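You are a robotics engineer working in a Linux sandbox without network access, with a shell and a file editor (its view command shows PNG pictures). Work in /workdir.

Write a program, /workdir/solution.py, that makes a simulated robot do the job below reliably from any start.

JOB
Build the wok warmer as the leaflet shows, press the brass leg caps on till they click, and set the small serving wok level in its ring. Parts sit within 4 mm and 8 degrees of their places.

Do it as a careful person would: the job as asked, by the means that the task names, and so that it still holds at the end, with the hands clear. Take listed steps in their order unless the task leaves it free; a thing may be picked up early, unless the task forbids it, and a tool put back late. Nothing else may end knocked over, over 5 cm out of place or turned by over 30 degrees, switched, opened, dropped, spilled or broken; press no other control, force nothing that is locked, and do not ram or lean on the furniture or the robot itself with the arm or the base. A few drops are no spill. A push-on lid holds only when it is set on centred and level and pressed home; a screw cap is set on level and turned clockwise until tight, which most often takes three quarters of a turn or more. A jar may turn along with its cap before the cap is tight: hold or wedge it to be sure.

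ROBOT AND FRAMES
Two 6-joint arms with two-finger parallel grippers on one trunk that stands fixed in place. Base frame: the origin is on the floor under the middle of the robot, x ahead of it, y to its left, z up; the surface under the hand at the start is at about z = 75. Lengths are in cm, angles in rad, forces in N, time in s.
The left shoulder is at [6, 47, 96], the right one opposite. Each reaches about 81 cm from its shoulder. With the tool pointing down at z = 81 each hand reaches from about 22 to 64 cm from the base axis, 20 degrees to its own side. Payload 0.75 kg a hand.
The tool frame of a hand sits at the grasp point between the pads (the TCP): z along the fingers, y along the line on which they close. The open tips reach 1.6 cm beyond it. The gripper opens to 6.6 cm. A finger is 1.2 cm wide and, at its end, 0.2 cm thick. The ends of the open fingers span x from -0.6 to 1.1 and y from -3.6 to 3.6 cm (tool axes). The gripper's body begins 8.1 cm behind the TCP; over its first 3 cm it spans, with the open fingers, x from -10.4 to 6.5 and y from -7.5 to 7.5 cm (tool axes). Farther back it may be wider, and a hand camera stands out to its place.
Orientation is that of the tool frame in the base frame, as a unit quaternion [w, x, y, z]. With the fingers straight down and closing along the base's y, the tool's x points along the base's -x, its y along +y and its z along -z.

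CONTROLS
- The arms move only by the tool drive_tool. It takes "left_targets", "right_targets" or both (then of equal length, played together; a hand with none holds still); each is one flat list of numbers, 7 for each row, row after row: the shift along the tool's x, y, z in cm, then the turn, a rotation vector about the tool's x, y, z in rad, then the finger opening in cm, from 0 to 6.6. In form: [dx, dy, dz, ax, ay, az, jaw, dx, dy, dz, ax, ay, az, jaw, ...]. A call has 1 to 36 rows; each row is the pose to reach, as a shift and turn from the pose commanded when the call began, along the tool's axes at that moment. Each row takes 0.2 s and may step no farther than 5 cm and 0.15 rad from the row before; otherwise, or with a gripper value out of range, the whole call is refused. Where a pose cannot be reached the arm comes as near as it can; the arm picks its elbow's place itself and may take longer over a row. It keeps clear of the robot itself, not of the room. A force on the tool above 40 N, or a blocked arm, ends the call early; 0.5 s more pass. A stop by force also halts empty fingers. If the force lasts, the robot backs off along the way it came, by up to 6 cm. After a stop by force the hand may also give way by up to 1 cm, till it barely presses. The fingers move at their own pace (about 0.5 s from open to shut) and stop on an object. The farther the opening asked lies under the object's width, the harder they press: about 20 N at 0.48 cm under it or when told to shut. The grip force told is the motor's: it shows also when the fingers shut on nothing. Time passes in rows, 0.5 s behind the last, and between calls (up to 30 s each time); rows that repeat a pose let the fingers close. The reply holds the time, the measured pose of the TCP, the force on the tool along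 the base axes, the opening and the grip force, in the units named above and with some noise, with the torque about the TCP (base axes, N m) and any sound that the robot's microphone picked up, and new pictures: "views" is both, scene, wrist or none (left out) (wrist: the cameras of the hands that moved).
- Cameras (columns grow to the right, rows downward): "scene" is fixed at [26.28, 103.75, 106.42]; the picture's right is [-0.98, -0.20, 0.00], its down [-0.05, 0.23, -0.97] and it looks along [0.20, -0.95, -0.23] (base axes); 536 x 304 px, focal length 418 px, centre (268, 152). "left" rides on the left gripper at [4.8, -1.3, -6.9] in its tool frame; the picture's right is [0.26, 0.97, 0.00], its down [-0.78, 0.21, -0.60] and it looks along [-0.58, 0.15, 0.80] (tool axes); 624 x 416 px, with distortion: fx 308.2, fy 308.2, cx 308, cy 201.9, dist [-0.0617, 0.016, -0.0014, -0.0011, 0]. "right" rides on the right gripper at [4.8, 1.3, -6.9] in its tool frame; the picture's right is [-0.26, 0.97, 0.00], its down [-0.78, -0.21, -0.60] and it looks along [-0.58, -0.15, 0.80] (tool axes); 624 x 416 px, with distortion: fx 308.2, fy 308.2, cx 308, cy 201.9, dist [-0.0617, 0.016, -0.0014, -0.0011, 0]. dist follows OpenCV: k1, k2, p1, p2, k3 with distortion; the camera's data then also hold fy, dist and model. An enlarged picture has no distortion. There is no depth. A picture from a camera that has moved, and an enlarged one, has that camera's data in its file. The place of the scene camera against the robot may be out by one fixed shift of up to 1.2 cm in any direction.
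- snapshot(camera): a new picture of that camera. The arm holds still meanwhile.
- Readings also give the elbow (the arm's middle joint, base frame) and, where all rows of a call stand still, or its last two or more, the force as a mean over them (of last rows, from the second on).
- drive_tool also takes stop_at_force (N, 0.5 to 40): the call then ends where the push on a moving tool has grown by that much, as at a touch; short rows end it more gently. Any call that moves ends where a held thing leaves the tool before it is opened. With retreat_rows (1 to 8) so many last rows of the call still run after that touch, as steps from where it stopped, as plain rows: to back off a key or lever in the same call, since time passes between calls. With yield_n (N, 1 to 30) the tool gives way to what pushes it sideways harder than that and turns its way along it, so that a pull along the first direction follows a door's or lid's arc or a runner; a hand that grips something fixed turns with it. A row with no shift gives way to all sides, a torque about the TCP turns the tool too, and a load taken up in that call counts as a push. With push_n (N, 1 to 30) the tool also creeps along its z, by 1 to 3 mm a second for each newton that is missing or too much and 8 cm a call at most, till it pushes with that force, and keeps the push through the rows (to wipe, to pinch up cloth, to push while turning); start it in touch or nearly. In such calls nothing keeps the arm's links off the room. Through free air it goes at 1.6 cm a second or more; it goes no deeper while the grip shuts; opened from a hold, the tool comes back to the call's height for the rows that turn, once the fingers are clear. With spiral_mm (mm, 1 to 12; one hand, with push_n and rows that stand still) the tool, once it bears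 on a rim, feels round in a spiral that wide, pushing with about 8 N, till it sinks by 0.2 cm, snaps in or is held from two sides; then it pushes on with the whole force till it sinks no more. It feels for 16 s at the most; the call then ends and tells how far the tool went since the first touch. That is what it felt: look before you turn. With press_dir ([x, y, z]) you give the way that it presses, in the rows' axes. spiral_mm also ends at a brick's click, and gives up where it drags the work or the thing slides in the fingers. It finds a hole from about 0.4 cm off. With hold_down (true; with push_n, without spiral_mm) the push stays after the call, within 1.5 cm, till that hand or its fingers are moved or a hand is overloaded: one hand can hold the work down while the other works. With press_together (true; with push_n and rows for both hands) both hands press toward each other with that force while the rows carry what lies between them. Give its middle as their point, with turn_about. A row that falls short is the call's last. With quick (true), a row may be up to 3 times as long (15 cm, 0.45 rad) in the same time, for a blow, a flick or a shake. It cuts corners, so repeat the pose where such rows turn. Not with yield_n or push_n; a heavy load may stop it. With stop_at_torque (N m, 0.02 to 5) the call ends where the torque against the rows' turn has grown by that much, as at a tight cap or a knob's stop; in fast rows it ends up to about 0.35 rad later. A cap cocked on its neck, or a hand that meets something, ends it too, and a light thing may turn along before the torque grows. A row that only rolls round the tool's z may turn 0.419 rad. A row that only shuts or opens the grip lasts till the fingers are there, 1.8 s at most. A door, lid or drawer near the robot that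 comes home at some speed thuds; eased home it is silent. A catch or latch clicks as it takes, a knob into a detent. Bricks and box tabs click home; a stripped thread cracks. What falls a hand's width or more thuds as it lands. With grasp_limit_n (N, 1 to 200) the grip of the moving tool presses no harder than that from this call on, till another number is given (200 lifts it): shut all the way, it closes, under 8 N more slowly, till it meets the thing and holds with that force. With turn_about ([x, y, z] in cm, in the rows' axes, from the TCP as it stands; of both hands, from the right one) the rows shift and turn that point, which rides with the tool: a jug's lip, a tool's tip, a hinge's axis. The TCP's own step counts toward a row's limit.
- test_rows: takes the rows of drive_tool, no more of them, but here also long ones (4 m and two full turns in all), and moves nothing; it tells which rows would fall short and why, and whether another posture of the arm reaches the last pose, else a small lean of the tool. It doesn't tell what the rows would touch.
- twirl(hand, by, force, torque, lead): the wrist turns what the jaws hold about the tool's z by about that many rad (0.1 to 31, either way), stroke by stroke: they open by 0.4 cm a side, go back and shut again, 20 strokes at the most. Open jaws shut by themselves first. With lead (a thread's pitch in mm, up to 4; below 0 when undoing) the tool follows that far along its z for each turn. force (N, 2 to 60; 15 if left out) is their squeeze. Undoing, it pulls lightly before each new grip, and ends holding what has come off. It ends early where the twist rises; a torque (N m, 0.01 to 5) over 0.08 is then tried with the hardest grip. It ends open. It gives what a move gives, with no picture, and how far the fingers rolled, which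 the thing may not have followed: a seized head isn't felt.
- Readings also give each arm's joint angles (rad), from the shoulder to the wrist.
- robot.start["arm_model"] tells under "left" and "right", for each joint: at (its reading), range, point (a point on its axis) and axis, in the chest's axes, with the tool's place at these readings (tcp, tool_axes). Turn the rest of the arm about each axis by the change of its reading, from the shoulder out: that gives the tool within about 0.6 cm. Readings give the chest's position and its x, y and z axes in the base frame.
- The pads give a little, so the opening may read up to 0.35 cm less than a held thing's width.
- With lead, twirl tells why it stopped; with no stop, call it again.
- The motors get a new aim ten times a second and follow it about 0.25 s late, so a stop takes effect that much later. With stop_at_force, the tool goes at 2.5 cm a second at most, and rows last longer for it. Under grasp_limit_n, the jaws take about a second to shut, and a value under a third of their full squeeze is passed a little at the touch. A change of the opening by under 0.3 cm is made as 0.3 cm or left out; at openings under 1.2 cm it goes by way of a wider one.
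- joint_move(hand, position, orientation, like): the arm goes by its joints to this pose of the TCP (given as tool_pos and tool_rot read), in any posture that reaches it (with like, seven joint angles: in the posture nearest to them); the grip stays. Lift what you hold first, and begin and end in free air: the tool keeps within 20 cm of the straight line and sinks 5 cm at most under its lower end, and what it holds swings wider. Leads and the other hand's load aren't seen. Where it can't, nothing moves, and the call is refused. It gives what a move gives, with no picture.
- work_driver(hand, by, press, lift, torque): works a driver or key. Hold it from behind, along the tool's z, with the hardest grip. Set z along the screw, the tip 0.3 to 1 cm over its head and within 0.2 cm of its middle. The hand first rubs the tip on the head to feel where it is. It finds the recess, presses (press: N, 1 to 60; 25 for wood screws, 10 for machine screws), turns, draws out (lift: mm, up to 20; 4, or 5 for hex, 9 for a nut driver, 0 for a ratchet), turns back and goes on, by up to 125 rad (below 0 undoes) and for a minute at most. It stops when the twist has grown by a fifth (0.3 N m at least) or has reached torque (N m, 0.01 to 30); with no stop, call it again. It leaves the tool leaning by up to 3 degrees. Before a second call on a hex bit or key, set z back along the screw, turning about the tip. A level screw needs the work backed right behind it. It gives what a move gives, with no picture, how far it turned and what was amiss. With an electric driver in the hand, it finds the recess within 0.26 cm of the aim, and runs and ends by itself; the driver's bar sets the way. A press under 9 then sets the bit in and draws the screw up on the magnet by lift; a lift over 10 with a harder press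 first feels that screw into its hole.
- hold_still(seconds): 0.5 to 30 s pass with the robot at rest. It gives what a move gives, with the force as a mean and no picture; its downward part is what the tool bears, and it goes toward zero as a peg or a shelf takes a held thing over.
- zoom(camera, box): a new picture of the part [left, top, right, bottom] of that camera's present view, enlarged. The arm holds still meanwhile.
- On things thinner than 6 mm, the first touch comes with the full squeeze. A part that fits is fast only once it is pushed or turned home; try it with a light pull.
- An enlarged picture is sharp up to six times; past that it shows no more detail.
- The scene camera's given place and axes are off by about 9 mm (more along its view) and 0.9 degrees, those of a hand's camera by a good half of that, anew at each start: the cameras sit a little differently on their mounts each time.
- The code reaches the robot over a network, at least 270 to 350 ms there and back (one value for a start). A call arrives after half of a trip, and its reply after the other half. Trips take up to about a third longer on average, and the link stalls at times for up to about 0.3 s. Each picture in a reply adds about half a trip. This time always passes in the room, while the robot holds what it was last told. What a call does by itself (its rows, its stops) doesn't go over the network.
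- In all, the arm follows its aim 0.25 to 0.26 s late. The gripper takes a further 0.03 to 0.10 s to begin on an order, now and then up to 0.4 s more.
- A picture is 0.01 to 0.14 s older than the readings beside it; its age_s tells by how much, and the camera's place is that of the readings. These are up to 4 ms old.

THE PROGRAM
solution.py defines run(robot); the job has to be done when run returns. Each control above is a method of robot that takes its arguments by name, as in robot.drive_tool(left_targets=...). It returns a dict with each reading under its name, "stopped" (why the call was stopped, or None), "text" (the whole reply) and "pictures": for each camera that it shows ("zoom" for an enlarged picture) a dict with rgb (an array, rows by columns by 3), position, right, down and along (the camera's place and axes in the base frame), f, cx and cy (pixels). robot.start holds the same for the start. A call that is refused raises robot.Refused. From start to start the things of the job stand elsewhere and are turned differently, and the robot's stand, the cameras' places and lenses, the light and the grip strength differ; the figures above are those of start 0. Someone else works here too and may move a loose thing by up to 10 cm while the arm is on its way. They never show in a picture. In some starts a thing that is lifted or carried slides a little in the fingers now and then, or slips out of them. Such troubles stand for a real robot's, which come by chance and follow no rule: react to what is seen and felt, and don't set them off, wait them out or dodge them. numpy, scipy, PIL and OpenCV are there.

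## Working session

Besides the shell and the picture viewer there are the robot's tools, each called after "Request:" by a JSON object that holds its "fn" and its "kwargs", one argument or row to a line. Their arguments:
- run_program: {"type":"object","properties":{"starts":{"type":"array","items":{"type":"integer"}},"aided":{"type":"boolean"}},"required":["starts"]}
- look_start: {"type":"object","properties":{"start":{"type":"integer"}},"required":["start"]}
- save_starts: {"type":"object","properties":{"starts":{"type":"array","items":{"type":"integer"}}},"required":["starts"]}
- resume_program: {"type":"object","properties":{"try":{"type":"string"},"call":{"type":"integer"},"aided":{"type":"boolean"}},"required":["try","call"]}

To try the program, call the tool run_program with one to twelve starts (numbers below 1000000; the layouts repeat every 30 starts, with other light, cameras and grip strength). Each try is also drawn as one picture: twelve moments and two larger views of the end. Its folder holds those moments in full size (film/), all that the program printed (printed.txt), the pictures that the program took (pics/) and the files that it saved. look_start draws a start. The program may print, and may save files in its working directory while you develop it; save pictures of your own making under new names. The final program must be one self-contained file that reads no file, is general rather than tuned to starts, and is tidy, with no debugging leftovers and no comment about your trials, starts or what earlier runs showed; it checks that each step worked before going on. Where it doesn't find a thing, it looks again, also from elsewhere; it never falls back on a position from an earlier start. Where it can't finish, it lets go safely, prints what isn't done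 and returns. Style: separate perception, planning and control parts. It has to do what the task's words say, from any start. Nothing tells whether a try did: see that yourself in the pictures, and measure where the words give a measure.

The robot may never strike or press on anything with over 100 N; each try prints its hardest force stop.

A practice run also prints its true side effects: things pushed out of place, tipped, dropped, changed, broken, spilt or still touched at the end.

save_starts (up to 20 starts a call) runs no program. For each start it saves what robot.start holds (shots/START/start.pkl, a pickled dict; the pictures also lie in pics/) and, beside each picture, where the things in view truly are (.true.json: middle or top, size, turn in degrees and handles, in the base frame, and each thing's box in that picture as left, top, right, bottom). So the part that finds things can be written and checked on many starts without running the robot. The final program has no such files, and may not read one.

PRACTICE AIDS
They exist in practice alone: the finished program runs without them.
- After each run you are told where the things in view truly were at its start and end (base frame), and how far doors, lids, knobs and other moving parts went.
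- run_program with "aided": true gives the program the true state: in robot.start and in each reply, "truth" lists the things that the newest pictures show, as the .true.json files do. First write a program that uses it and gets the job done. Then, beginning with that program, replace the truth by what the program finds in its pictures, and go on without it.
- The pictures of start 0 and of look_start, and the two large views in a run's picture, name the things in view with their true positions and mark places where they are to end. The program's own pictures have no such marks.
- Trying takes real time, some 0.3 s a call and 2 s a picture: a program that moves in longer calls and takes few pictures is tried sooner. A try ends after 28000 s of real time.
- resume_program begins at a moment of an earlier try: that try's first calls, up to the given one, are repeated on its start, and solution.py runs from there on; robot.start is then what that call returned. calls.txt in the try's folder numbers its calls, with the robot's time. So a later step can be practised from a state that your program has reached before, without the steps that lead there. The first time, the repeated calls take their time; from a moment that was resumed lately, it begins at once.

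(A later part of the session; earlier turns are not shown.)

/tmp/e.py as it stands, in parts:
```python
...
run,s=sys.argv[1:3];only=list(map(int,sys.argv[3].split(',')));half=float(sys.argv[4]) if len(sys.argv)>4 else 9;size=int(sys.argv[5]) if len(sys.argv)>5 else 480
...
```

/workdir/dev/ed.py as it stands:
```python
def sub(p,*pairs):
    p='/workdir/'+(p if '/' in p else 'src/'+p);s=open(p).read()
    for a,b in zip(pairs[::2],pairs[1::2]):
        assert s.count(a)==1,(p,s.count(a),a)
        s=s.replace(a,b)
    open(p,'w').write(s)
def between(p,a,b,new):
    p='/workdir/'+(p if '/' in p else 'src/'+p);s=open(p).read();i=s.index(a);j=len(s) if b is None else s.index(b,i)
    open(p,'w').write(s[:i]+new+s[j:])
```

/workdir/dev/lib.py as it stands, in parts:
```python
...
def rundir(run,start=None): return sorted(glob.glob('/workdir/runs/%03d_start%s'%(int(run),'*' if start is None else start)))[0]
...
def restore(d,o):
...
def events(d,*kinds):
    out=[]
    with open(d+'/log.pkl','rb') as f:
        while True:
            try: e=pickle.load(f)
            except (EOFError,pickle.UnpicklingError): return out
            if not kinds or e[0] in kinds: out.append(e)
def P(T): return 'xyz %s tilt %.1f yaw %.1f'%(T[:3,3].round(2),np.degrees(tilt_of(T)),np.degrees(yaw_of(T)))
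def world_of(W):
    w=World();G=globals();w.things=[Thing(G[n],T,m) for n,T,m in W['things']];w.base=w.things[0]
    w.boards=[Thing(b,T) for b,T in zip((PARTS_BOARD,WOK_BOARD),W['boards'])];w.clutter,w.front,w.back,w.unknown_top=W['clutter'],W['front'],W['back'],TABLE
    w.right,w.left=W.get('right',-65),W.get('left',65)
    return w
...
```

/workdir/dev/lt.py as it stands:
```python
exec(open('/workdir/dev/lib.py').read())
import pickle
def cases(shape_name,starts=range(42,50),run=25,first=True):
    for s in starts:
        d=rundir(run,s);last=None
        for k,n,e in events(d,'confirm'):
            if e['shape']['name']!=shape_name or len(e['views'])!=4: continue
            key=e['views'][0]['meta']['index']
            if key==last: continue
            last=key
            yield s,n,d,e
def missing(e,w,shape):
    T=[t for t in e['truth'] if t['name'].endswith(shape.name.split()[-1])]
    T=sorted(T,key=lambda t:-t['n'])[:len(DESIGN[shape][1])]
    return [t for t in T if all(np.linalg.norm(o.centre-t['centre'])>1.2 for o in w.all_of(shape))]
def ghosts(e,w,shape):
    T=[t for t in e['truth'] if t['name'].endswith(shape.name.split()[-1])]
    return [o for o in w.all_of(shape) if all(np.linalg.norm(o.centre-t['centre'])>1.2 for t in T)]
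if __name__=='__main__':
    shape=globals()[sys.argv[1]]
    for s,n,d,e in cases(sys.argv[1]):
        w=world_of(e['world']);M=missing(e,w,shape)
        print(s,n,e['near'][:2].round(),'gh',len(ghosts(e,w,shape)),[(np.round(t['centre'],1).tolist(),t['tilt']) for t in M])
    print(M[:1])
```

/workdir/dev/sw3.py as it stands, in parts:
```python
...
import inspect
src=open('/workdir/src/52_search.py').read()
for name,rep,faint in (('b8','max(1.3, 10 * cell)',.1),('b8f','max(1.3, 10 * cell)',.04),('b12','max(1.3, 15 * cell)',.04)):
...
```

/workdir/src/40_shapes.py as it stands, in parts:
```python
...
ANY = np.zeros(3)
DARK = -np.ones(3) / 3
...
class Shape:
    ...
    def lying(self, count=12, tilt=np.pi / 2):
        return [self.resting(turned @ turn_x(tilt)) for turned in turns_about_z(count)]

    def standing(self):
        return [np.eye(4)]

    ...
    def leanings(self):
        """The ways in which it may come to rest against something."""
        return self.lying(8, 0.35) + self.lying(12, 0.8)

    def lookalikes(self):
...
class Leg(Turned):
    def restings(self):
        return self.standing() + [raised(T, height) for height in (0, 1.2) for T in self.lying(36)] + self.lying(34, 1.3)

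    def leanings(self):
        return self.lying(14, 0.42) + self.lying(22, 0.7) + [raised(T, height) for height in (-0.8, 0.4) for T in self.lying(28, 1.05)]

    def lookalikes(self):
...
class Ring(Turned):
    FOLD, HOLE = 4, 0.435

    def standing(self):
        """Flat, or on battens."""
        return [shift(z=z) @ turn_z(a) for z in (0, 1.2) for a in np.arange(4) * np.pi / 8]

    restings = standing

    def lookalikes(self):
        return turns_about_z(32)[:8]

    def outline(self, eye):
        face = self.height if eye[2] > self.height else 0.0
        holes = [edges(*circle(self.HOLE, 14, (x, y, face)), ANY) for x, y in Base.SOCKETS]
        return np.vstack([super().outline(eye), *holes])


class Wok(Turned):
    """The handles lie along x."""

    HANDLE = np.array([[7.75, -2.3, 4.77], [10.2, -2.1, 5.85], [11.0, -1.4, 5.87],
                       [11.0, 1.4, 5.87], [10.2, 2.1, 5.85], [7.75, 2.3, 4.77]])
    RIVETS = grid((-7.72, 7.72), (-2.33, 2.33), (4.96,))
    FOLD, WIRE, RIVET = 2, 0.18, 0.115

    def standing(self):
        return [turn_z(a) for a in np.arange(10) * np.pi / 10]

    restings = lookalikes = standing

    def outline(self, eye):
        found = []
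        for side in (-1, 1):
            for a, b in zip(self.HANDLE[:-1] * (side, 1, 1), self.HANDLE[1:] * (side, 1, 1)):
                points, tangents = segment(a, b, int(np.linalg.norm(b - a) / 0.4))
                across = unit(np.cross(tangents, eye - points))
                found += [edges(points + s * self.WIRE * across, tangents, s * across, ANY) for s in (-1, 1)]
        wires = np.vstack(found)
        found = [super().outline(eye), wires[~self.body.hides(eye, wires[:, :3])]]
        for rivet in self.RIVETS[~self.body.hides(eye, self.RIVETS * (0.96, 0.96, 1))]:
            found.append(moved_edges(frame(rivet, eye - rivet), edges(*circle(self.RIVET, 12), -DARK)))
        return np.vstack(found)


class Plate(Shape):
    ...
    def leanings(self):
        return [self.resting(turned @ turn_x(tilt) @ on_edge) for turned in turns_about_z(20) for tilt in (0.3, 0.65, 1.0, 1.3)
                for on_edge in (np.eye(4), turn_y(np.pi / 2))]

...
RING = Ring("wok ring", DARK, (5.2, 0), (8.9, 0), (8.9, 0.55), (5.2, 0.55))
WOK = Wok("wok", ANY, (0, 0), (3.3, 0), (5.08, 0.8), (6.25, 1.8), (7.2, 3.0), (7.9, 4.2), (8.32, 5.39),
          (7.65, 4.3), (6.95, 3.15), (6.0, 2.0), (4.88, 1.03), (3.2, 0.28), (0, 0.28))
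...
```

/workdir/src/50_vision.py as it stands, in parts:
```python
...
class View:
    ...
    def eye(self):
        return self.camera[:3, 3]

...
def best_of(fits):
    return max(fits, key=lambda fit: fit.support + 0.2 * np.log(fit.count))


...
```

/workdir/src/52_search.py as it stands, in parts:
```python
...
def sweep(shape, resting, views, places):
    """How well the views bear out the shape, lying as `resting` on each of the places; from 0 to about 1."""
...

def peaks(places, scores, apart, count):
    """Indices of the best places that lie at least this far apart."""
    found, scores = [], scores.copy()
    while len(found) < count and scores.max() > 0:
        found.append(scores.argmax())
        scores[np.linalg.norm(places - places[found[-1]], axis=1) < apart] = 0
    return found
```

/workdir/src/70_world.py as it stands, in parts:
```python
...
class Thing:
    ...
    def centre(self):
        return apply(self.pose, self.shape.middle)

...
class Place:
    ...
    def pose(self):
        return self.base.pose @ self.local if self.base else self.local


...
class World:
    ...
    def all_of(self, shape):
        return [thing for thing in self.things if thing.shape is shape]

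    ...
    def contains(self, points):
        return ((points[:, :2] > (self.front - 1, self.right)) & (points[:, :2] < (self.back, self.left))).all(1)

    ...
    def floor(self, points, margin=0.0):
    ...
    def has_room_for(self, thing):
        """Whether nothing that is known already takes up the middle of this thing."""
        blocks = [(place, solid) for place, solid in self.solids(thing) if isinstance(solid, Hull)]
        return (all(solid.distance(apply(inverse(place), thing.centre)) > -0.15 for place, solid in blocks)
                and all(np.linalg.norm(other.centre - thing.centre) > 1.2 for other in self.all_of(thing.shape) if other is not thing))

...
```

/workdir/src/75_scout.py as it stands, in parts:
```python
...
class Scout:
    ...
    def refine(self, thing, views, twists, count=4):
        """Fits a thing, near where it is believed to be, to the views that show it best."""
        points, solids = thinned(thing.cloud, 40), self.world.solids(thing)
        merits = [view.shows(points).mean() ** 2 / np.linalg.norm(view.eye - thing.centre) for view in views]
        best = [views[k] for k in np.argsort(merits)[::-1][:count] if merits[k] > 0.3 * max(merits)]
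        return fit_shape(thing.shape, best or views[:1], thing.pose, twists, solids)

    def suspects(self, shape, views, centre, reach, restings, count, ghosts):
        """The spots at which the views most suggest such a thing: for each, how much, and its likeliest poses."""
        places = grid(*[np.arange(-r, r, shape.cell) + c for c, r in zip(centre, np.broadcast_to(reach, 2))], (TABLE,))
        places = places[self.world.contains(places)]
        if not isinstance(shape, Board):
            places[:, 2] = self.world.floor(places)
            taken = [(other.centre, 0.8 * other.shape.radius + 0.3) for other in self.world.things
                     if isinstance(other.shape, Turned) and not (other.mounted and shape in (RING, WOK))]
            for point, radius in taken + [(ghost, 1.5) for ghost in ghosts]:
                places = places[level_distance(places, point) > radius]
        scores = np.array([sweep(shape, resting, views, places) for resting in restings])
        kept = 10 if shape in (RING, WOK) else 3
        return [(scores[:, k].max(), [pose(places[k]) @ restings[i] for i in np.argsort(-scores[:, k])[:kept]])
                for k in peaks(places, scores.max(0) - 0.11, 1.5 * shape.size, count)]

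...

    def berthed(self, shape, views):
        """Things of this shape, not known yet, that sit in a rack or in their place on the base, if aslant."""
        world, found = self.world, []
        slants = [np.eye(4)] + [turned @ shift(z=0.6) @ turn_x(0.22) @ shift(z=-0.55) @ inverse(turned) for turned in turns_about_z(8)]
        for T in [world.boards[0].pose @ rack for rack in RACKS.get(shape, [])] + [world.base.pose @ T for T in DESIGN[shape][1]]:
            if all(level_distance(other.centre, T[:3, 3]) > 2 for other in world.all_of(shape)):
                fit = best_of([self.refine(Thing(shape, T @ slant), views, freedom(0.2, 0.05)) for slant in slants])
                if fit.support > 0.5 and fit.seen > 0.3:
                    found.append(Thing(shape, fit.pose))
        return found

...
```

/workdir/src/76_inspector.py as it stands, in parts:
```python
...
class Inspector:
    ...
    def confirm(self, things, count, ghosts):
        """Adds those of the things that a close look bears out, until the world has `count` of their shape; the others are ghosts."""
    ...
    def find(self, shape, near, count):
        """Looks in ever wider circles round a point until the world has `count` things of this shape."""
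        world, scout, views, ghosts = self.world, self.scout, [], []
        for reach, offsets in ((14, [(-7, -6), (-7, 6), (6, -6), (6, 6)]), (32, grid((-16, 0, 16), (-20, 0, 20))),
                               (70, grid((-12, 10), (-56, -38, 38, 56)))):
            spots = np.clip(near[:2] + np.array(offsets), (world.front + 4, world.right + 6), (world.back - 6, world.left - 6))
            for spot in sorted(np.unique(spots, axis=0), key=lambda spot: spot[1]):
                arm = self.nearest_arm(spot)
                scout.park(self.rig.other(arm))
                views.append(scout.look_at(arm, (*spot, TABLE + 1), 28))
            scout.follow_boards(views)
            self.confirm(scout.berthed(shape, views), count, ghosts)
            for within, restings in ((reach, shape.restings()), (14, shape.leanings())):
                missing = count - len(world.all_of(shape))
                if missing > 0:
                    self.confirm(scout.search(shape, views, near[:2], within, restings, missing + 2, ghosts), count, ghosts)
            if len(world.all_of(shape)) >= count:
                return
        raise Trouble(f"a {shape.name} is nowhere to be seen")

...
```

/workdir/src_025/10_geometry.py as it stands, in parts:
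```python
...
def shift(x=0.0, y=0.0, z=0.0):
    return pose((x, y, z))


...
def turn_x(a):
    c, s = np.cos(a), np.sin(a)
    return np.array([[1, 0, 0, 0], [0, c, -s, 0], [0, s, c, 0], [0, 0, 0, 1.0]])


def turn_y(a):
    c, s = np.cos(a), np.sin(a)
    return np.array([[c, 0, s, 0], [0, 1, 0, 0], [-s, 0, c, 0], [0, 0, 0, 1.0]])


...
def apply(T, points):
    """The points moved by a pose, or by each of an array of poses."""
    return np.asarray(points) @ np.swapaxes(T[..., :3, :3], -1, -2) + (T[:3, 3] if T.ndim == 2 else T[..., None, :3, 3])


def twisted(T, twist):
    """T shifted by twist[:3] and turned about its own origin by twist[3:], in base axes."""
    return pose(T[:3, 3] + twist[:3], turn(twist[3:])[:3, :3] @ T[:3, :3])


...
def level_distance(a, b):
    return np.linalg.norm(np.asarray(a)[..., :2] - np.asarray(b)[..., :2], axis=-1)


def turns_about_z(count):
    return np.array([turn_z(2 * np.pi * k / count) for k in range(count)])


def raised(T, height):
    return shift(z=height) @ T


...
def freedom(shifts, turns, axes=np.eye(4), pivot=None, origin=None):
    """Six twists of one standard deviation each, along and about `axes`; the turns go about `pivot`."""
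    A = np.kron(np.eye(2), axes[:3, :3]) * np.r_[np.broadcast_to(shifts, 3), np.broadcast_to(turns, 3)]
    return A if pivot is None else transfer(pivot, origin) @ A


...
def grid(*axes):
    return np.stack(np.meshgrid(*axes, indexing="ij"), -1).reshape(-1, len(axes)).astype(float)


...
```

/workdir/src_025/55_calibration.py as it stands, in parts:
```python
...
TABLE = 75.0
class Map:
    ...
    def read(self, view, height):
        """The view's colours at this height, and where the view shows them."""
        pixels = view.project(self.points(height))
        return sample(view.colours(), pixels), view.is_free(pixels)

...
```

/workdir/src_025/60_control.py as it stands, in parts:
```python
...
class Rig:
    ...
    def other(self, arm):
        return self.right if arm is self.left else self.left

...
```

```bash
cd /workdir/dev; cat > _t.py <<'E'
exec(open('/workdir/dev/lt.py').read().rsplit("\nif __name__",1)[0])
import time
class S(Scout):
    def __init__(s,w): s.world=w
d=rundir(25,45)
n,e=[(n,e) for k,n,e in events(d,'confirm') if e['shape']['name']=='RING' and n==812][0]
w=world_of(e['world']);V=restore(d,e['views']);sc=S(w)
F=[sc.refine(Thing(RING,T),V,freedom(.8,.12,pivot=apply(T,RING.middle),origin=T[:3,3])) for T in [shift(40.4,1.9,79.5)@t@turn_x(.42) for t in turns_about_z(12)]]
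print(*['%.2f'%f.support for f in F]);f=best_of(F);print(P(f.pose),f.pose[:3,2],apply(f.pose,RING.cloud)[:,2].min(),w.base.centre)
for tint in(DARK,ANY):
  RING.tint=tint
  for cell in(.48,1.,1.5):
    RING.cell=cell
    print(tint.any(),cell,*['%.2f'%sweep(RING,twisted(f.pose,np.array(t,float)),V,np.zeros((1,3))+1e-9)[0] for t in [[0]*6]],end=' ')
    out=[]
    for t in([0]*6,[.3,0,0,0,0,0],[0,0,.5,0,0,0],[0,0,1,0,0,0],[0,0,0,.1,0,0],[0,0,0,0,.1,0],[3,0,0,0,0,0]):
        T=twisted(f.pose,np.array(t,float));p=T[:3,3]*(1,1,0)
        out.append(sweep(RING,pose(-p)@T,V,p[None])[0])
    print(np.round(out,2))
E
python _t.py
```

```text
0.18 0.19 0.18 0.17 0.17 0.23 0.60 0.49 0.50 0.59 0.33 0.19
xyz [40.05  1.83 79.54] tilt 24.4 yaw -172.2 [-0.29   0.293  0.911] 75.86545390751171 [37.997 -3.465 76.1  ]
True 0.48 0.08 [ 0.09  0.06  0.02 -0.02  0.06  0.05 -0.02]
True 1.0 0.07 [0.07 0.07 0.05 0.02 0.07 0.07 0.  ]
True 1.5 0.06 [0.06 0.06 0.06 0.04 0.06 0.06 0.01]
False 0.48 0.24 [0.24 0.17 0.16 0.09 0.19 0.21 0.03]
False 1.0 0.22 [0.23 0.2  0.19 0.14 0.21 0.21 0.06]
False 1.5 0.20 [0.21 0.19 0.19 0.16 0.2  0.19 0.07]
```

```bash
cd /workdir/dev; cat > _e.py <<'E'
from ed import *
between('75_scout.py','    def suspects(self','    def berthed(','''    def spots(self, shape, centre, reach, ghosts=()):
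        """A grid of points on the floor at which an unknown thing may lie; at `ghosts` something else has been mistaken for it."""
        places = grid(*[np.arange(-r, r, shape.cell) + c for c, r in zip(centre, np.broadcast_to(reach, 2))], (TABLE,))
        places = places[self.world.contains(places)]
        if not isinstance(shape, Board):
            places[:, 2] = self.world.floor(places)
            taken = [(other.centre, 0.8 * other.shape.radius + 0.3) for other in self.world.things
                     if isinstance(other.shape, Turned) and (other.shape is shape or not other.mounted)]
            for point, radius in taken + [(ghost, 1.5) for ghost in ghosts]:
                places = places[level_distance(places, point) > radius]
        return places

    def search(self, shape, views, centre, reach, restings, count=1, ghosts=()):
        """Up to `count` things of this shape, not known yet, that the views show on the floor within `reach` of the centre."""
        places = self.spots(shape, centre, reach, ghosts)
        tilt = 0.003 if isinstance(shape, Board) else min(0.12, 0.4 / shape.size)
        suspects = suspect(shape, views, restings, [places] * len(restings), 1.5 * shape.size, count + 2)
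        return self.sift(shape, views, suspects, freedom((0.4, 0.4, 0.25), (tilt, tilt, 0.1)))[:count]

    def search_perches(self, shape, views, centre, count, ghosts):
        """The like for things near the centre that lean against others or lie on top of them."""
        places, terrain = self.spots(shape, centre, 14, ghosts), self.world.terrain(centre, 15 + shape.size)
        restings, perches = shape.leanings(), []
        for cloud in apply(np.array(restings), shape.cloud[np.random.default_rng(0).permutation(len(shape.cloud))[:160]]):
            perches.append(np.c_[places[:, :2], (terrain(places[:, None] + cloud) - cloud[:, 2] + cloud[:, 2].min()).max(1)])
        suspects = suspect(shape, views, restings, perches, min(1.5 * shape.size, 3.0), count + 7)
        return self.sift(shape, views, suspects, freedom(0.25 + 0.06 * shape.size, 0.12))[:count]

    def sift(self, shape, views, suspects, twists):
        """The things that come of fitting each suspect's poses, the likeliest first."""
        found = []
        for score, poses in suspects:
            fit = best_of([self.refine(Thing(shape, T), views, twists) for T in poses])
            thing = Thing(shape, fit.pose)
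            if fit.support > 0.3 and self.world.has_room_for(thing):
                found.append((fit.support * score, thing))
        things = [thing for _, thing in sorted(found, key=lambda pair: -pair[0])]
        return [thing for k, thing in enumerate(things) if all(np.linalg.norm(thing.centre - other.centre) > 1 for other in things[:k])]

''')
between('52_search.py','def peaks(',None,'''def suspect(shape, views, restings, places, apart, count):
    """The spots, so far apart, at which the views most suggest the shape: for each, how much, and its likeliest poses.

    For each resting there is an array of places; these arrays differ in height alone.
    """
    scores = np.array([sweep(shape, resting, views, here) for resting, here in zip(restings, places)])
    best, found = scores.max(0), []
    while len(found) < count and best.max(initial=0) > 0.11:
        k = best.argmax()
        likely = np.argsort(-scores[:, k])[:10 if shape in (RING, WOK) else 3]
        found.append((best[k], [pose(places[i][k]) @ restings[i] for i in likely]))
        best[level_distance(places[0], places[0][k]) < apart] = 0
    return found
''')
sub('40_shapes.py','''        """The ways in which it may come to rest against something."""
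        return self.lying(8, 0.35) + self.lying(12, 0.8)
''','''        """The ways in which it may come to rest on or against something."""
        return self.restings() + self.slanting(0.4, 0.8, 1.2, 1.95, 2.35, 2.75)

    def slanting(self, *tilts):
        return [T for tilt in tilts for T in self.lying(int(np.sin(tilt) * (9 + 2.2 * self.size)) + 3, tilt)]
''','''        return self.standing() + [raised(T, height) for height in (0, 1.2) for T in self.lying(36)] + self.lying(34, 1.3)

    def leanings(self):
        return self.lying(14, 0.42) + self.lying(22, 0.7) + [raised(T, height) for height in (-0.8, 0.4) for T in self.lying(28, 1.05)]
''','''        return self.standing() + self.lying(36)

    def leanings(self):
        return self.lying(14, 0.42) + self.lying(22, 0.7) + self.lying(28, 1.0) + self.lying(34, 1.3) + self.lying(36)
''','''    restings = standing

''','''    restings = standing

    def leanings(self):
        return [np.eye(4)] + self.slanting(0.2, 0.4, 0.6, 0.8, 1.05)

''','''    restings = lookalikes = standing
''','''    restings = lookalikes = standing
    leanings = Ring.leanings
''','''for turned in turns_about_z(20) for tilt in (0.3, 0.65, 1.0, 1.3)
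                for on_edge in (np.eye(4), turn_y(np.pi / 2))]''','''for turned in turns_about_z(20) for tilt in (0.3, 0.65, 1.0, 1.3)
                for on_edge in (np.eye(4), turn_y(np.pi / 2))] + self.lying(24)[:12]''')
sub('76_inspector.py','''            for within, restings in ((reach, shape.restings()), (14, shape.leanings())):
                missing = count - len(world.all_of(shape))
                if missing > 0:
                    self.confirm(scout.search(shape, views, near[:2], within, restings, missing + 2, ghosts), count, ghosts)
''','''            if len(world.all_of(shape)) < count:
                self.confirm(scout.search(shape, views, near[:2], reach, shape.restings(), 3, ghosts), count, ghosts)
            if len(world.all_of(shape)) < count:
                self.confirm(scout.search_perches(shape, views, near, 3, ghosts), count, ghosts)
''')
E
python _e.py; cat > _t.py <<'E'
exec(open('/workdir/dev/lt.py').read().rsplit("\nif __name__",1)[0])
import time
class S(Scout):
    def __init__(s,w): s.world=w
_su=suspect
def suspect(*a):
    r=_su(*a);print('   peaks',*['%.2f(%.0f,%.0f,%.0f)'%(s,*apply(p[0],a[0].middle)) for s,p in r]);return r
d=rundir(25,45)
n,e=[(n,e) for k,n,e in events(d,'confirm') if e['shape']['name']=='RING' and n==812][0]
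w=world_of(e['world']);V=restore(d,e['views']);sc=S(w)
for tint in(DARK,ANY):
    RING.tint=tint;t0=time.time()
    for t in sc.search_perches(RING,V,e['near'],3,[]): print(P(t.pose),'%.0fs'%(time.time()-t0))
E
python _t.py
```

```text
   peaks
   peaks 0.26(40,2,80) 0.14(29,17,82) 0.13(35,4,85) 0.12(36,-6,84) 0.12(47,3,85) 0.12(35,16,82) 0.12(38,-2,87) 0.11(36,-9,82) 0.11(43,6,82) 0.11(52,11,85)
xyz [40.06  1.82 79.53] tilt 24.4 yaw -87.5 36s
xyz [28.86 16.6  81.2 ] tilt 36.2 yaw 175.7 36s
xyz [36.27 -5.46 84.29] tilt 33.9 yaw 6.0 36s
```

```bash
cd /workdir; wc -l src/*.py; cat src/00_header.py src/10_geometry.py src/20_kinematics.py src/30_solids.py
```

```text
    11 src/00_header.py
   154 src/10_geometry.py
   115 src/20_kinematics.py
   123 src/30_solids.py
   294 src/40_shapes.py
   192 src/50_vision.py
    79 src/52_search.py
   148 src/55_calibration.py
   181 src/60_control.py
   271 src/70_world.py
   126 src/72_grips.py
   263 src/74_planner.py
   240 src/75_scout.py
   161 src/76_inspector.py
   284 src/80_worker.py
   149 src/90_job.py
  2791 total
"""Builds the wok warmer as its leaflet shows, presses the leg caps on and sets the wok in its ring."""

from contextlib import suppress
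from dataclasses import dataclass
from functools import cached_property
from itertools import islice

import cv2
import numpy as np
from scipy.spatial import ConvexHull, cKDTree
from scipy.spatial.transform import Rotation
# ----------------------------------------------------------------------------
# Geometry: poses are 4 x 4 matrices, lengths in cm, angles in rad
# ----------------------------------------------------------------------------

UP = np.array([0.0, 0.0, 1.0])


def unit(v):
    v = np.asarray(v, float)
    return v / (np.linalg.norm(v, axis=-1, keepdims=True) + 1e-12)


def wrap(angle, period=2 * np.pi):
    return (angle + period / 2) % period - period / 2


def heading(angle):
    return np.array([np.cos(angle), np.sin(angle), 0.0])


def azimuth(v):
    return np.arctan2(v[1], v[0])


def angle_between(a, b):
    return np.arccos(np.clip(unit(a) @ unit(b), -1, 1))


def pose(position=(0, 0, 0), rotation=None):
    T = np.eye(4)
    T[:3, 3] = position
    if rotation is not None:
        T[:3, :3] = rotation
    return T


def shift(x=0.0, y=0.0, z=0.0):
    return pose((x, y, z))


def turn(vector):
    return pose(rotation=cv2.Rodrigues(np.asarray(vector, float))[0])


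def turn_x(a):
    c, s = np.cos(a), np.sin(a)
    return np.array([[1, 0, 0, 0], [0, c, -s, 0], [0, s, c, 0], [0, 0, 0, 1.0]])


def turn_y(a):
    c, s = np.cos(a), np.sin(a)
    return np.array([[c, 0, s, 0], [0, 1, 0, 0], [-s, 0, c, 0], [0, 0, 0, 1.0]])


def turn_z(a):
    c, s = np.cos(a), np.sin(a)
    return np.array([[c, -s, 0, 0], [s, c, 0, 0], [0, 0, 1, 0], [0, 0, 0, 1.0]])


def rotation_vector(T):
    return Rotation.from_matrix(T[:3, :3]).as_rotvec()


def inverse(T):
    return pose(-T[:3, :3].T @ T[:3, 3], T[:3, :3].T)


def apply(T, points):
    """The points moved by a pose, or by each of an array of poses."""
    return np.asarray(points) @ np.swapaxes(T[..., :3, :3], -1, -2) + (T[:3, 3] if T.ndim == 2 else T[..., None, :3, 3])


def twisted(T, twist):
    """T shifted by twist[:3] and turned about its own origin by twist[3:], in base axes."""
    return pose(T[:3, 3] + twist[:3], turn(twist[3:])[:3, :3] @ T[:3, :3])


def difference(T, origin):
    """The twist that takes `origin` to T."""
    return np.r_[T[:3, 3] - origin[:3, 3], rotation_vector(T @ inverse(origin))]


def level_distance(a, b):
    return np.linalg.norm(np.asarray(a)[..., :2] - np.asarray(b)[..., :2], axis=-1)


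def turns_about_z(count):
    return np.array([turn_z(2 * np.pi * k / count) for k in range(count)])


def raised(T, height):
    return shift(z=height) @ T


def frame(position, z_axis, x_hint=(1.0, 0.0, 0.0)):
    """The pose with this z axis whose x axis lies nearest to the hint."""
    z = unit(z_axis)
    y = np.cross(z, x_hint)
    y = unit(y if np.linalg.norm(y) > 1e-6 else np.cross(z, (0.0, 1.0, 0.0)))
    return pose(position, np.stack([np.cross(y, z), y, z], 1))


def tilt_of(T):
    return angle_between(T[:3, 2], UP)


def yaw_of(T):
    return azimuth(T[:3, 0])


def tool_pose(position, facing, pitch=0.0):
    """A hand that points down, its camera looking toward `facing`, its tips swung ahead by `pitch`."""
    return pose(position) @ turn_z(facing) @ turn_y(np.pi - pitch)


def transfer(origin, point):
    """The matrix that restates a twist about `origin` as one about `point`."""
    A = np.eye(6)
    A[:3, 3:] = np.cross(np.eye(3), np.asarray(point) - origin).T
    return A


def freedom(shifts, turns, axes=np.eye(4), pivot=None, origin=None):
    """Six twists of one standard deviation each, along and about `axes`; the turns go about `pivot`."""
    A = np.kron(np.eye(2), axes[:3, :3]) * np.r_[np.broadcast_to(shifts, 3), np.broadcast_to(turns, 3)]
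    return A if pivot is None else transfer(pivot, origin) @ A


def circle(radius, count, centre=(0.0, 0.0, 0.0)):
    """Points of a level circle, with their tangents and outward normals."""
    angles = (np.arange(count) + 0.5) * 2 * np.pi / count
    outward = np.stack([np.cos(angles), np.sin(angles), 0 * angles], 1)
    return centre + radius * outward, np.cross(UP, outward), outward


def segment(a, b, count):
    """Points of a straight line, with their tangents."""
    a, b = np.asarray(a, float), np.asarray(b, float)
    return a + (b - a) * ((np.arange(count) + 0.5) / count)[:, None], np.tile(unit(b - a), (count, 1))


def grid(*axes):
    return np.stack(np.meshgrid(*axes, indexing="ij"), -1).reshape(-1, len(axes)).astype(float)


def thinned(points, count):
    return points[::len(points) // count + 1]


def straight(A, B, step=1.5):
    """Poses from A (left out) to B along a line."""
    twist = difference(B, A)
    count = int(np.ceil(max(np.linalg.norm(twist[:3]) / step, np.linalg.norm(twist[3:]) / 0.08, 1e-6)))
    return np.array([twisted(A, twist * (k + 1) / count) for k in range(count)])
# ----------------------------------------------------------------------------
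# Kinematics of one arm, and its calibration
# ----------------------------------------------------------------------------

class Kinematics:
    """Nominal chain of an arm plus the errors found by calibration.

    `errors` holds six joint offsets, a twist of the camera on the hand and a
    twist of the whole arm about the middle of the work area.
    """

    UPPER, ELBOW_OFFSET, FOREARM, HAND = 30.0, 5.955, 30.0, 19.97
    WORK_CENTRE = np.array([42.0, 0.0, 78.0])
    ERROR_SPREAD = np.array([0.02, 0.015, 0.015, 0.05, 0.04, 0.04,
                             0.4, 0.4, 0.4, 0.012, 0.012, 0.012,
                             0.6, 0.6, 0.6, 0.006, 0.006, 0.006])

    def __init__(self, side, start):
        model = start["arm_model"][side]
        self.sign = 1 if side == "right" else -1
        self.shoulder = np.array(model["point"][1]) + np.round(start["chest position"])
        self.low, self.high = np.delete(np.array(model["range"]), 2, 0).T
        self.side = side
        self.given_mount = inverse(given_tool_pose(start, side)) @ given_camera_pose(start["pictures"][side])
        self.set_errors(np.zeros(18))

    def set_errors(self, errors):
        self.errors = np.array(errors, float)
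        self.offsets = self.errors[:6]
        self.mount = twisted(self.given_mount, self.errors[6:12])
        centre = pose(self.WORK_CENTRE)
        self.placing = twisted(centre, self.errors[12:]) @ inverse(centre)

    def links(self, q):
        """The nominal frames behind each of the six joints."""
        s = self.sign
        waist = pose(self.shoulder) @ turn_z(s * q[0])
        upper = waist @ turn_y(q[1])
        fore = upper @ shift(self.ELBOW_OFFSET, 0, self.UPPER) @ turn_y(q[2])
        rolled = fore @ shift(z=self.FOREARM) @ turn_z(s * q[3])
        bent = rolled @ turn_y(q[4])
        return waist, upper, fore, rolled, bent, bent @ turn_z(s * q[5])

    def forward(self, q):
        return self.links(q)[-1] @ shift(z=self.HAND)

    def jacobian(self, q, point):
        """Motion of a point of the hand and turn of the hand for each joint (6 x 6)."""
        links = self.links(q)
        axes = np.array([T[:3, 1] if k in (1, 2, 4) else self.sign * T[:3, 2] for k, T in enumerate(links)])
        origins = np.array([T[:3, 3] for T in links])
        return np.vstack([np.cross(axes, point - origins).T, axes.T])

    def backward(self, T):
        """Nominal joint angles (elbow up) for tool poses T (..., 4, 4); NaN beyond full stretch."""
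        R = T[..., :3, :3]
        wrist = T[..., :3, 3] - self.HAND * R[..., 2] - self.shoulder
        x, y, z = wrist[..., 0], wrist[..., 1], wrist[..., 2]
        upper, crank = np.hypot(self.UPPER, self.ELBOW_OFFSET), np.arctan2(self.ELBOW_OFFSET, self.UPPER)
        cosine = (x * x + y * y + z * z - upper ** 2 - self.FOREARM ** 2) / (2 * upper * self.FOREARM)
        bend = np.arccos(np.where(np.abs(cosine) < 1, cosine, np.nan))
        waist = np.arctan2(y, x)
        lean = (np.arctan2(np.hypot(x, y), z) - crank
                - np.arctan2(self.FOREARM * np.sin(bend), upper + self.FOREARM * np.cos(bend)))
        cw, sw, cf, sf = np.cos(waist), np.sin(waist), np.cos(lean + bend + crank), np.sin(lean + bend + crank)
        forearm_axes = np.stack([np.stack([cw * cf, sw * cf, -sf], -1), np.stack([-sw, cw, 0 * cw], -1),
                                 np.stack([cw * sf, sw * sf, cf], -1)], -2)
        M = forearm_axes @ R
        return np.stack([self.sign * waist, lean, bend + crank,
                         self.sign * np.arctan2(M[..., 1, 2], M[..., 0, 2]),
                         np.arccos(np.clip(M[..., 2, 2], -1, 1)),
                         self.sign * np.arctan2(M[..., 2, 1], -M[..., 2, 0])], -1)

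    def tool(self, q):
        """Where the hand truly is at these joint readings."""
        return self.placing @ self.forward(q + self.offsets)

    def camera(self, q):
        return self.tool(q) @ self.mount

    def joints(self, T):
        """The joint readings at which the hand truly is at T."""
        return self.backward(inverse(self.placing) @ T) - self.offsets

    def joints_of_reply(self, reply):
        """Joint readings, sharpened with the finer reading of the tool's pose."""
        q = np.delete(reply[self.side + "_joint angles"], 2)
        T = self.forward(q)
        weights = np.repeat([1 / 0.01, 1 / 0.0006], 3)
        A = np.vstack([self.jacobian(q, T[:3, 3]) * weights[:, None], np.eye(6) / 0.0007])
        b = np.r_[difference(given_tool_pose(reply, self.side), T) * weights, np.zeros(6)]
        return q + np.linalg.lstsq(A, b, rcond=None)[0]

    def error_jacobian(self, q, point):
        """Motion of a point that rides with the camera, and its turn, for each of the errors (6 x 18)."""
        tool_axes = np.kron(np.eye(2), self.tool(q)[:3, :3])
        return np.hstack([self.jacobian(q + self.offsets, apply(inverse(self.placing), point)),
                          transfer(self.camera(q)[:3, 3], point) @ tool_axes, transfer(self.WORK_CENTRE, point)])

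    def slack(self, T):
        """How far (rad) the poses T are from a joint's end or a singular posture; below 0 is out of reach."""
        q = self.joints(T)
        margins = np.concatenate([q - self.low, self.high - q, q[..., 2:3] - 0.3, q[..., 4:5] - 0.25,
                                  2.2 - np.abs(q[..., 3:4]), 1.45 - np.abs(q[..., :1]), 2.5 - q[..., 2:3]], -1)
        return np.nan_to_num(margins.min(-1), nan=-1.0)


def given_camera_pose(picture):
    u, _, v = np.linalg.svd(np.array([picture["right"], picture["down"], picture["along"]], float).T)
    return pose(picture["position"], u @ v)


def given_tool_pose(reply, side):
    w, x, y, z = reply[side + "_tool_rot"]
    return pose(reply[side + "_tool_pos"], Rotation.from_quat([x, y, z, w]).as_matrix())
# ----------------------------------------------------------------------------
# Solids: what can be touched, and what hides other things from a camera
# ----------------------------------------------------------------------------

class Hull:
    """The convex solid round some corners."""

    def __init__(self, corners):
        self.corners = np.asarray(corners, float)
        bevels = unit([d for d in grid(*[(-1, 0, 1)] * 3) if 0 < np.abs(d).sum() < 3])
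        normals = np.unique(np.vstack([ConvexHull(self.corners).equations[:, :3], bevels]).round(3) + 0.0, axis=0)
        self.normals, self.limits = normals, (self.corners @ normals.T).max(0)

    def distance(self, points):
        return (points @ self.normals.T - self.limits).max(-1)

    def hides(self, eye, points, margin=0.0):
        at_eye = self.normals @ eye - self.limits - margin
        at_points = points @ self.normals.T - self.limits - margin
        crossing = at_eye / (at_eye - at_points + 1e-12)
        enters = np.where(at_eye > 0, np.where(at_points < 0, crossing, 2.0), 0.0).max(-1)
        leaves = np.where((at_eye <= 0) & (at_points > 0), crossing, 1.0).min(-1)
        return enters < leaves

    def surface(self, spacing):
        low, high = self.corners.min(0), self.corners.max(0)
        points = grid(*[np.linspace(a, b, int((b - a) / spacing) + 2) for a, b in zip(low, high)])
        return points[np.abs(self.distance(points)) < 0.01]


def box(x, y, z):
    return Hull(grid(x, y, z))


class Lathe:
    """A solid turned about z from a closed profile of (radius, height), listed anticlockwise."""

    def __init__(self, *profile):
        self.starts = np.array(profile, float)
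        self.steps = np.roll(self.starts, -1, 0) - self.starts
        self.normals = unit(self.steps[:, ::-1] * (1, -1))

    def hides(self, eye, points, margin=0.0):
        rays = unit(eye - points)
        (r, z), (dr, dz) = self.starts.T, self.steps.T
        reach, slope = dz * r + dr * (points[:, 2:] - z), dr * rays[:, 2:]
        a = dz ** 2 * (rays[:, :2] ** 2).sum(1, keepdims=True) - slope ** 2
        b = dz ** 2 * (points[:, :2] * rays[:, :2]).sum(1, keepdims=True) - reach * slope
        c = dz ** 2 * (points[:, :2] ** 2).sum(1, keepdims=True) - reach ** 2
        root = np.sqrt(np.maximum(b * b - a * c, 0))
        t = np.stack([-b - root, -b + root]) / np.where(np.abs(a) < 1e-12, 1e-12, a)
        hits = points[:, None] + t[..., None] * rays[:, None]
        offsets = np.stack([np.hypot(hits[..., 0], hits[..., 1]), hits[..., 2]], -1) - self.starts
        along = (offsets * self.steps).sum(-1) / (self.steps ** 2).sum(-1)
        on_face = (np.abs((offsets * self.normals).sum(-1)) < 1e-3) & (along >= 0) & (along <= 1)
        return (on_face & (t > 0.04) & (t < np.linalg.norm(eye - points, axis=1)[:, None])).any((0, 2))

    def surface(self, spacing):
        rings = [start + step * k for start, step in zip(self.starts, self.steps)
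                 for k in np.linspace(0, 1, int(np.linalg.norm(step) / spacing) + 1, endpoint=False)]
        return np.vstack([circle(r, int(2 * np.pi * r / spacing) + 4, (0, 0, z))[0] for r, z in rings])

    def outline(self, eye, spacing):
        """Creases and contours as (points, tangents, outward normals, whether it is a contour)."""
        found = []
        for k, ((r, z), (dr, dz), after) in enumerate(zip(self.starts, self.steps, self.normals)):
            before = self.normals[k - 1]
            if r > 0:
                points, tangents, outward = circle(r, max(int(2 * np.pi * r / spacing), 14), (0, 0, z))
                first, second = (n[0] * outward + n[1] * UP for n in (before, after))
                front = [((eye - points) * n).sum(1) > 0 for n in (first, second)]
                convex = before[0] * after[1] - before[1] * after[0] > 0
                contour = (front[0] != front[1]) & convex
                keep = contour | (front[0] & front[1] & (before @ after < 0.85))
                found.append([a[keep] for a in (points, tangents, unit(first + second), contour)])
            lever = after[0] * np.hypot(eye[0], eye[1])
            height = after @ (r, z - eye[2])
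            if abs(height) < abs(lever) and r + dr / 2 > 0 and after[0] > 0:
                count = int(np.hypot(dr, dz) / spacing) + 1
                for side in (-1, 1):
                    outward = heading(azimuth(eye) + side * np.arccos(height / lever))
                    ends = r * outward + z * UP, (r + dr) * outward + (z + dz) * UP
                    found.append([*segment(*ends, count), np.tile(after[0] * outward + after[1] * UP, (count, 1)),
                                  np.ones(count, bool)])
        points, tangents, normals, contour = (np.concatenate(a) for a in zip(*found))
        seen = ~self.hides(eye, points + 0.02 * normals)
        return points[seen], tangents[seen], normals[seen], contour[seen]


class Hand:
    """The gripper's shape in its tool frame. The middle of the fingertips is not quite on the tool's axis."""

    TIP_X, TIP_Z, WIDEST = 0.35, 1.63, 6.6
    FINGER = Hull(np.vstack([grid((-0.17, 0.87), (-0.07, 0.08), (TIP_Z,)), grid((-2.9, 2.0), (0.45, 2.2), (-3.3,)),
                             grid((-3.2, 3.0), (0.6, 2.7), (-4.8,)), grid((-2.2, 2.2), (0.6, 3.0), (-7.4,))]))
    BODY = (box((-2.2, 2.2), (-7.6, 7.6), (-9.9, -7.3)), box((-2.6, 2.6), (-2.6, 2.6), (-22.0, -9.9)),
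            box((-10.5, -2.0), (-3.2, 3.2), (-13.6, -9.4)))
    CAMERA = box((2.0, 6.7), (-2.6, 2.6), (-9.4, -6.9))
    MIRROR = np.diag([1.0, -1.0, 1.0, 1.0])

    @classmethod
    def fingers(cls, opening):
        return [(side @ shift(y=opening / 2), cls.FINGER) for side in (np.eye(4), cls.MIRROR)]

    @classmethod
    def solids(cls, opening):
        return cls.fingers(opening) + [(np.eye(4), hull) for hull in (*cls.BODY, cls.CAMERA)]

    @classmethod
    def corners(cls, opening):
        return np.vstack([apply(place, hull.corners) for place, hull in cls.solids(opening)])


def moved(T, solids):
    return [(T @ place, solid) for place, solid in solids]


def hidden(solids, eye, points, margin=0.0):
    result = np.zeros(len(points), bool)
    for place, solid in solids:
        back = inverse(place)
        result |= solid.hides(apply(back, eye), apply(back, points), margin)
    return result
```

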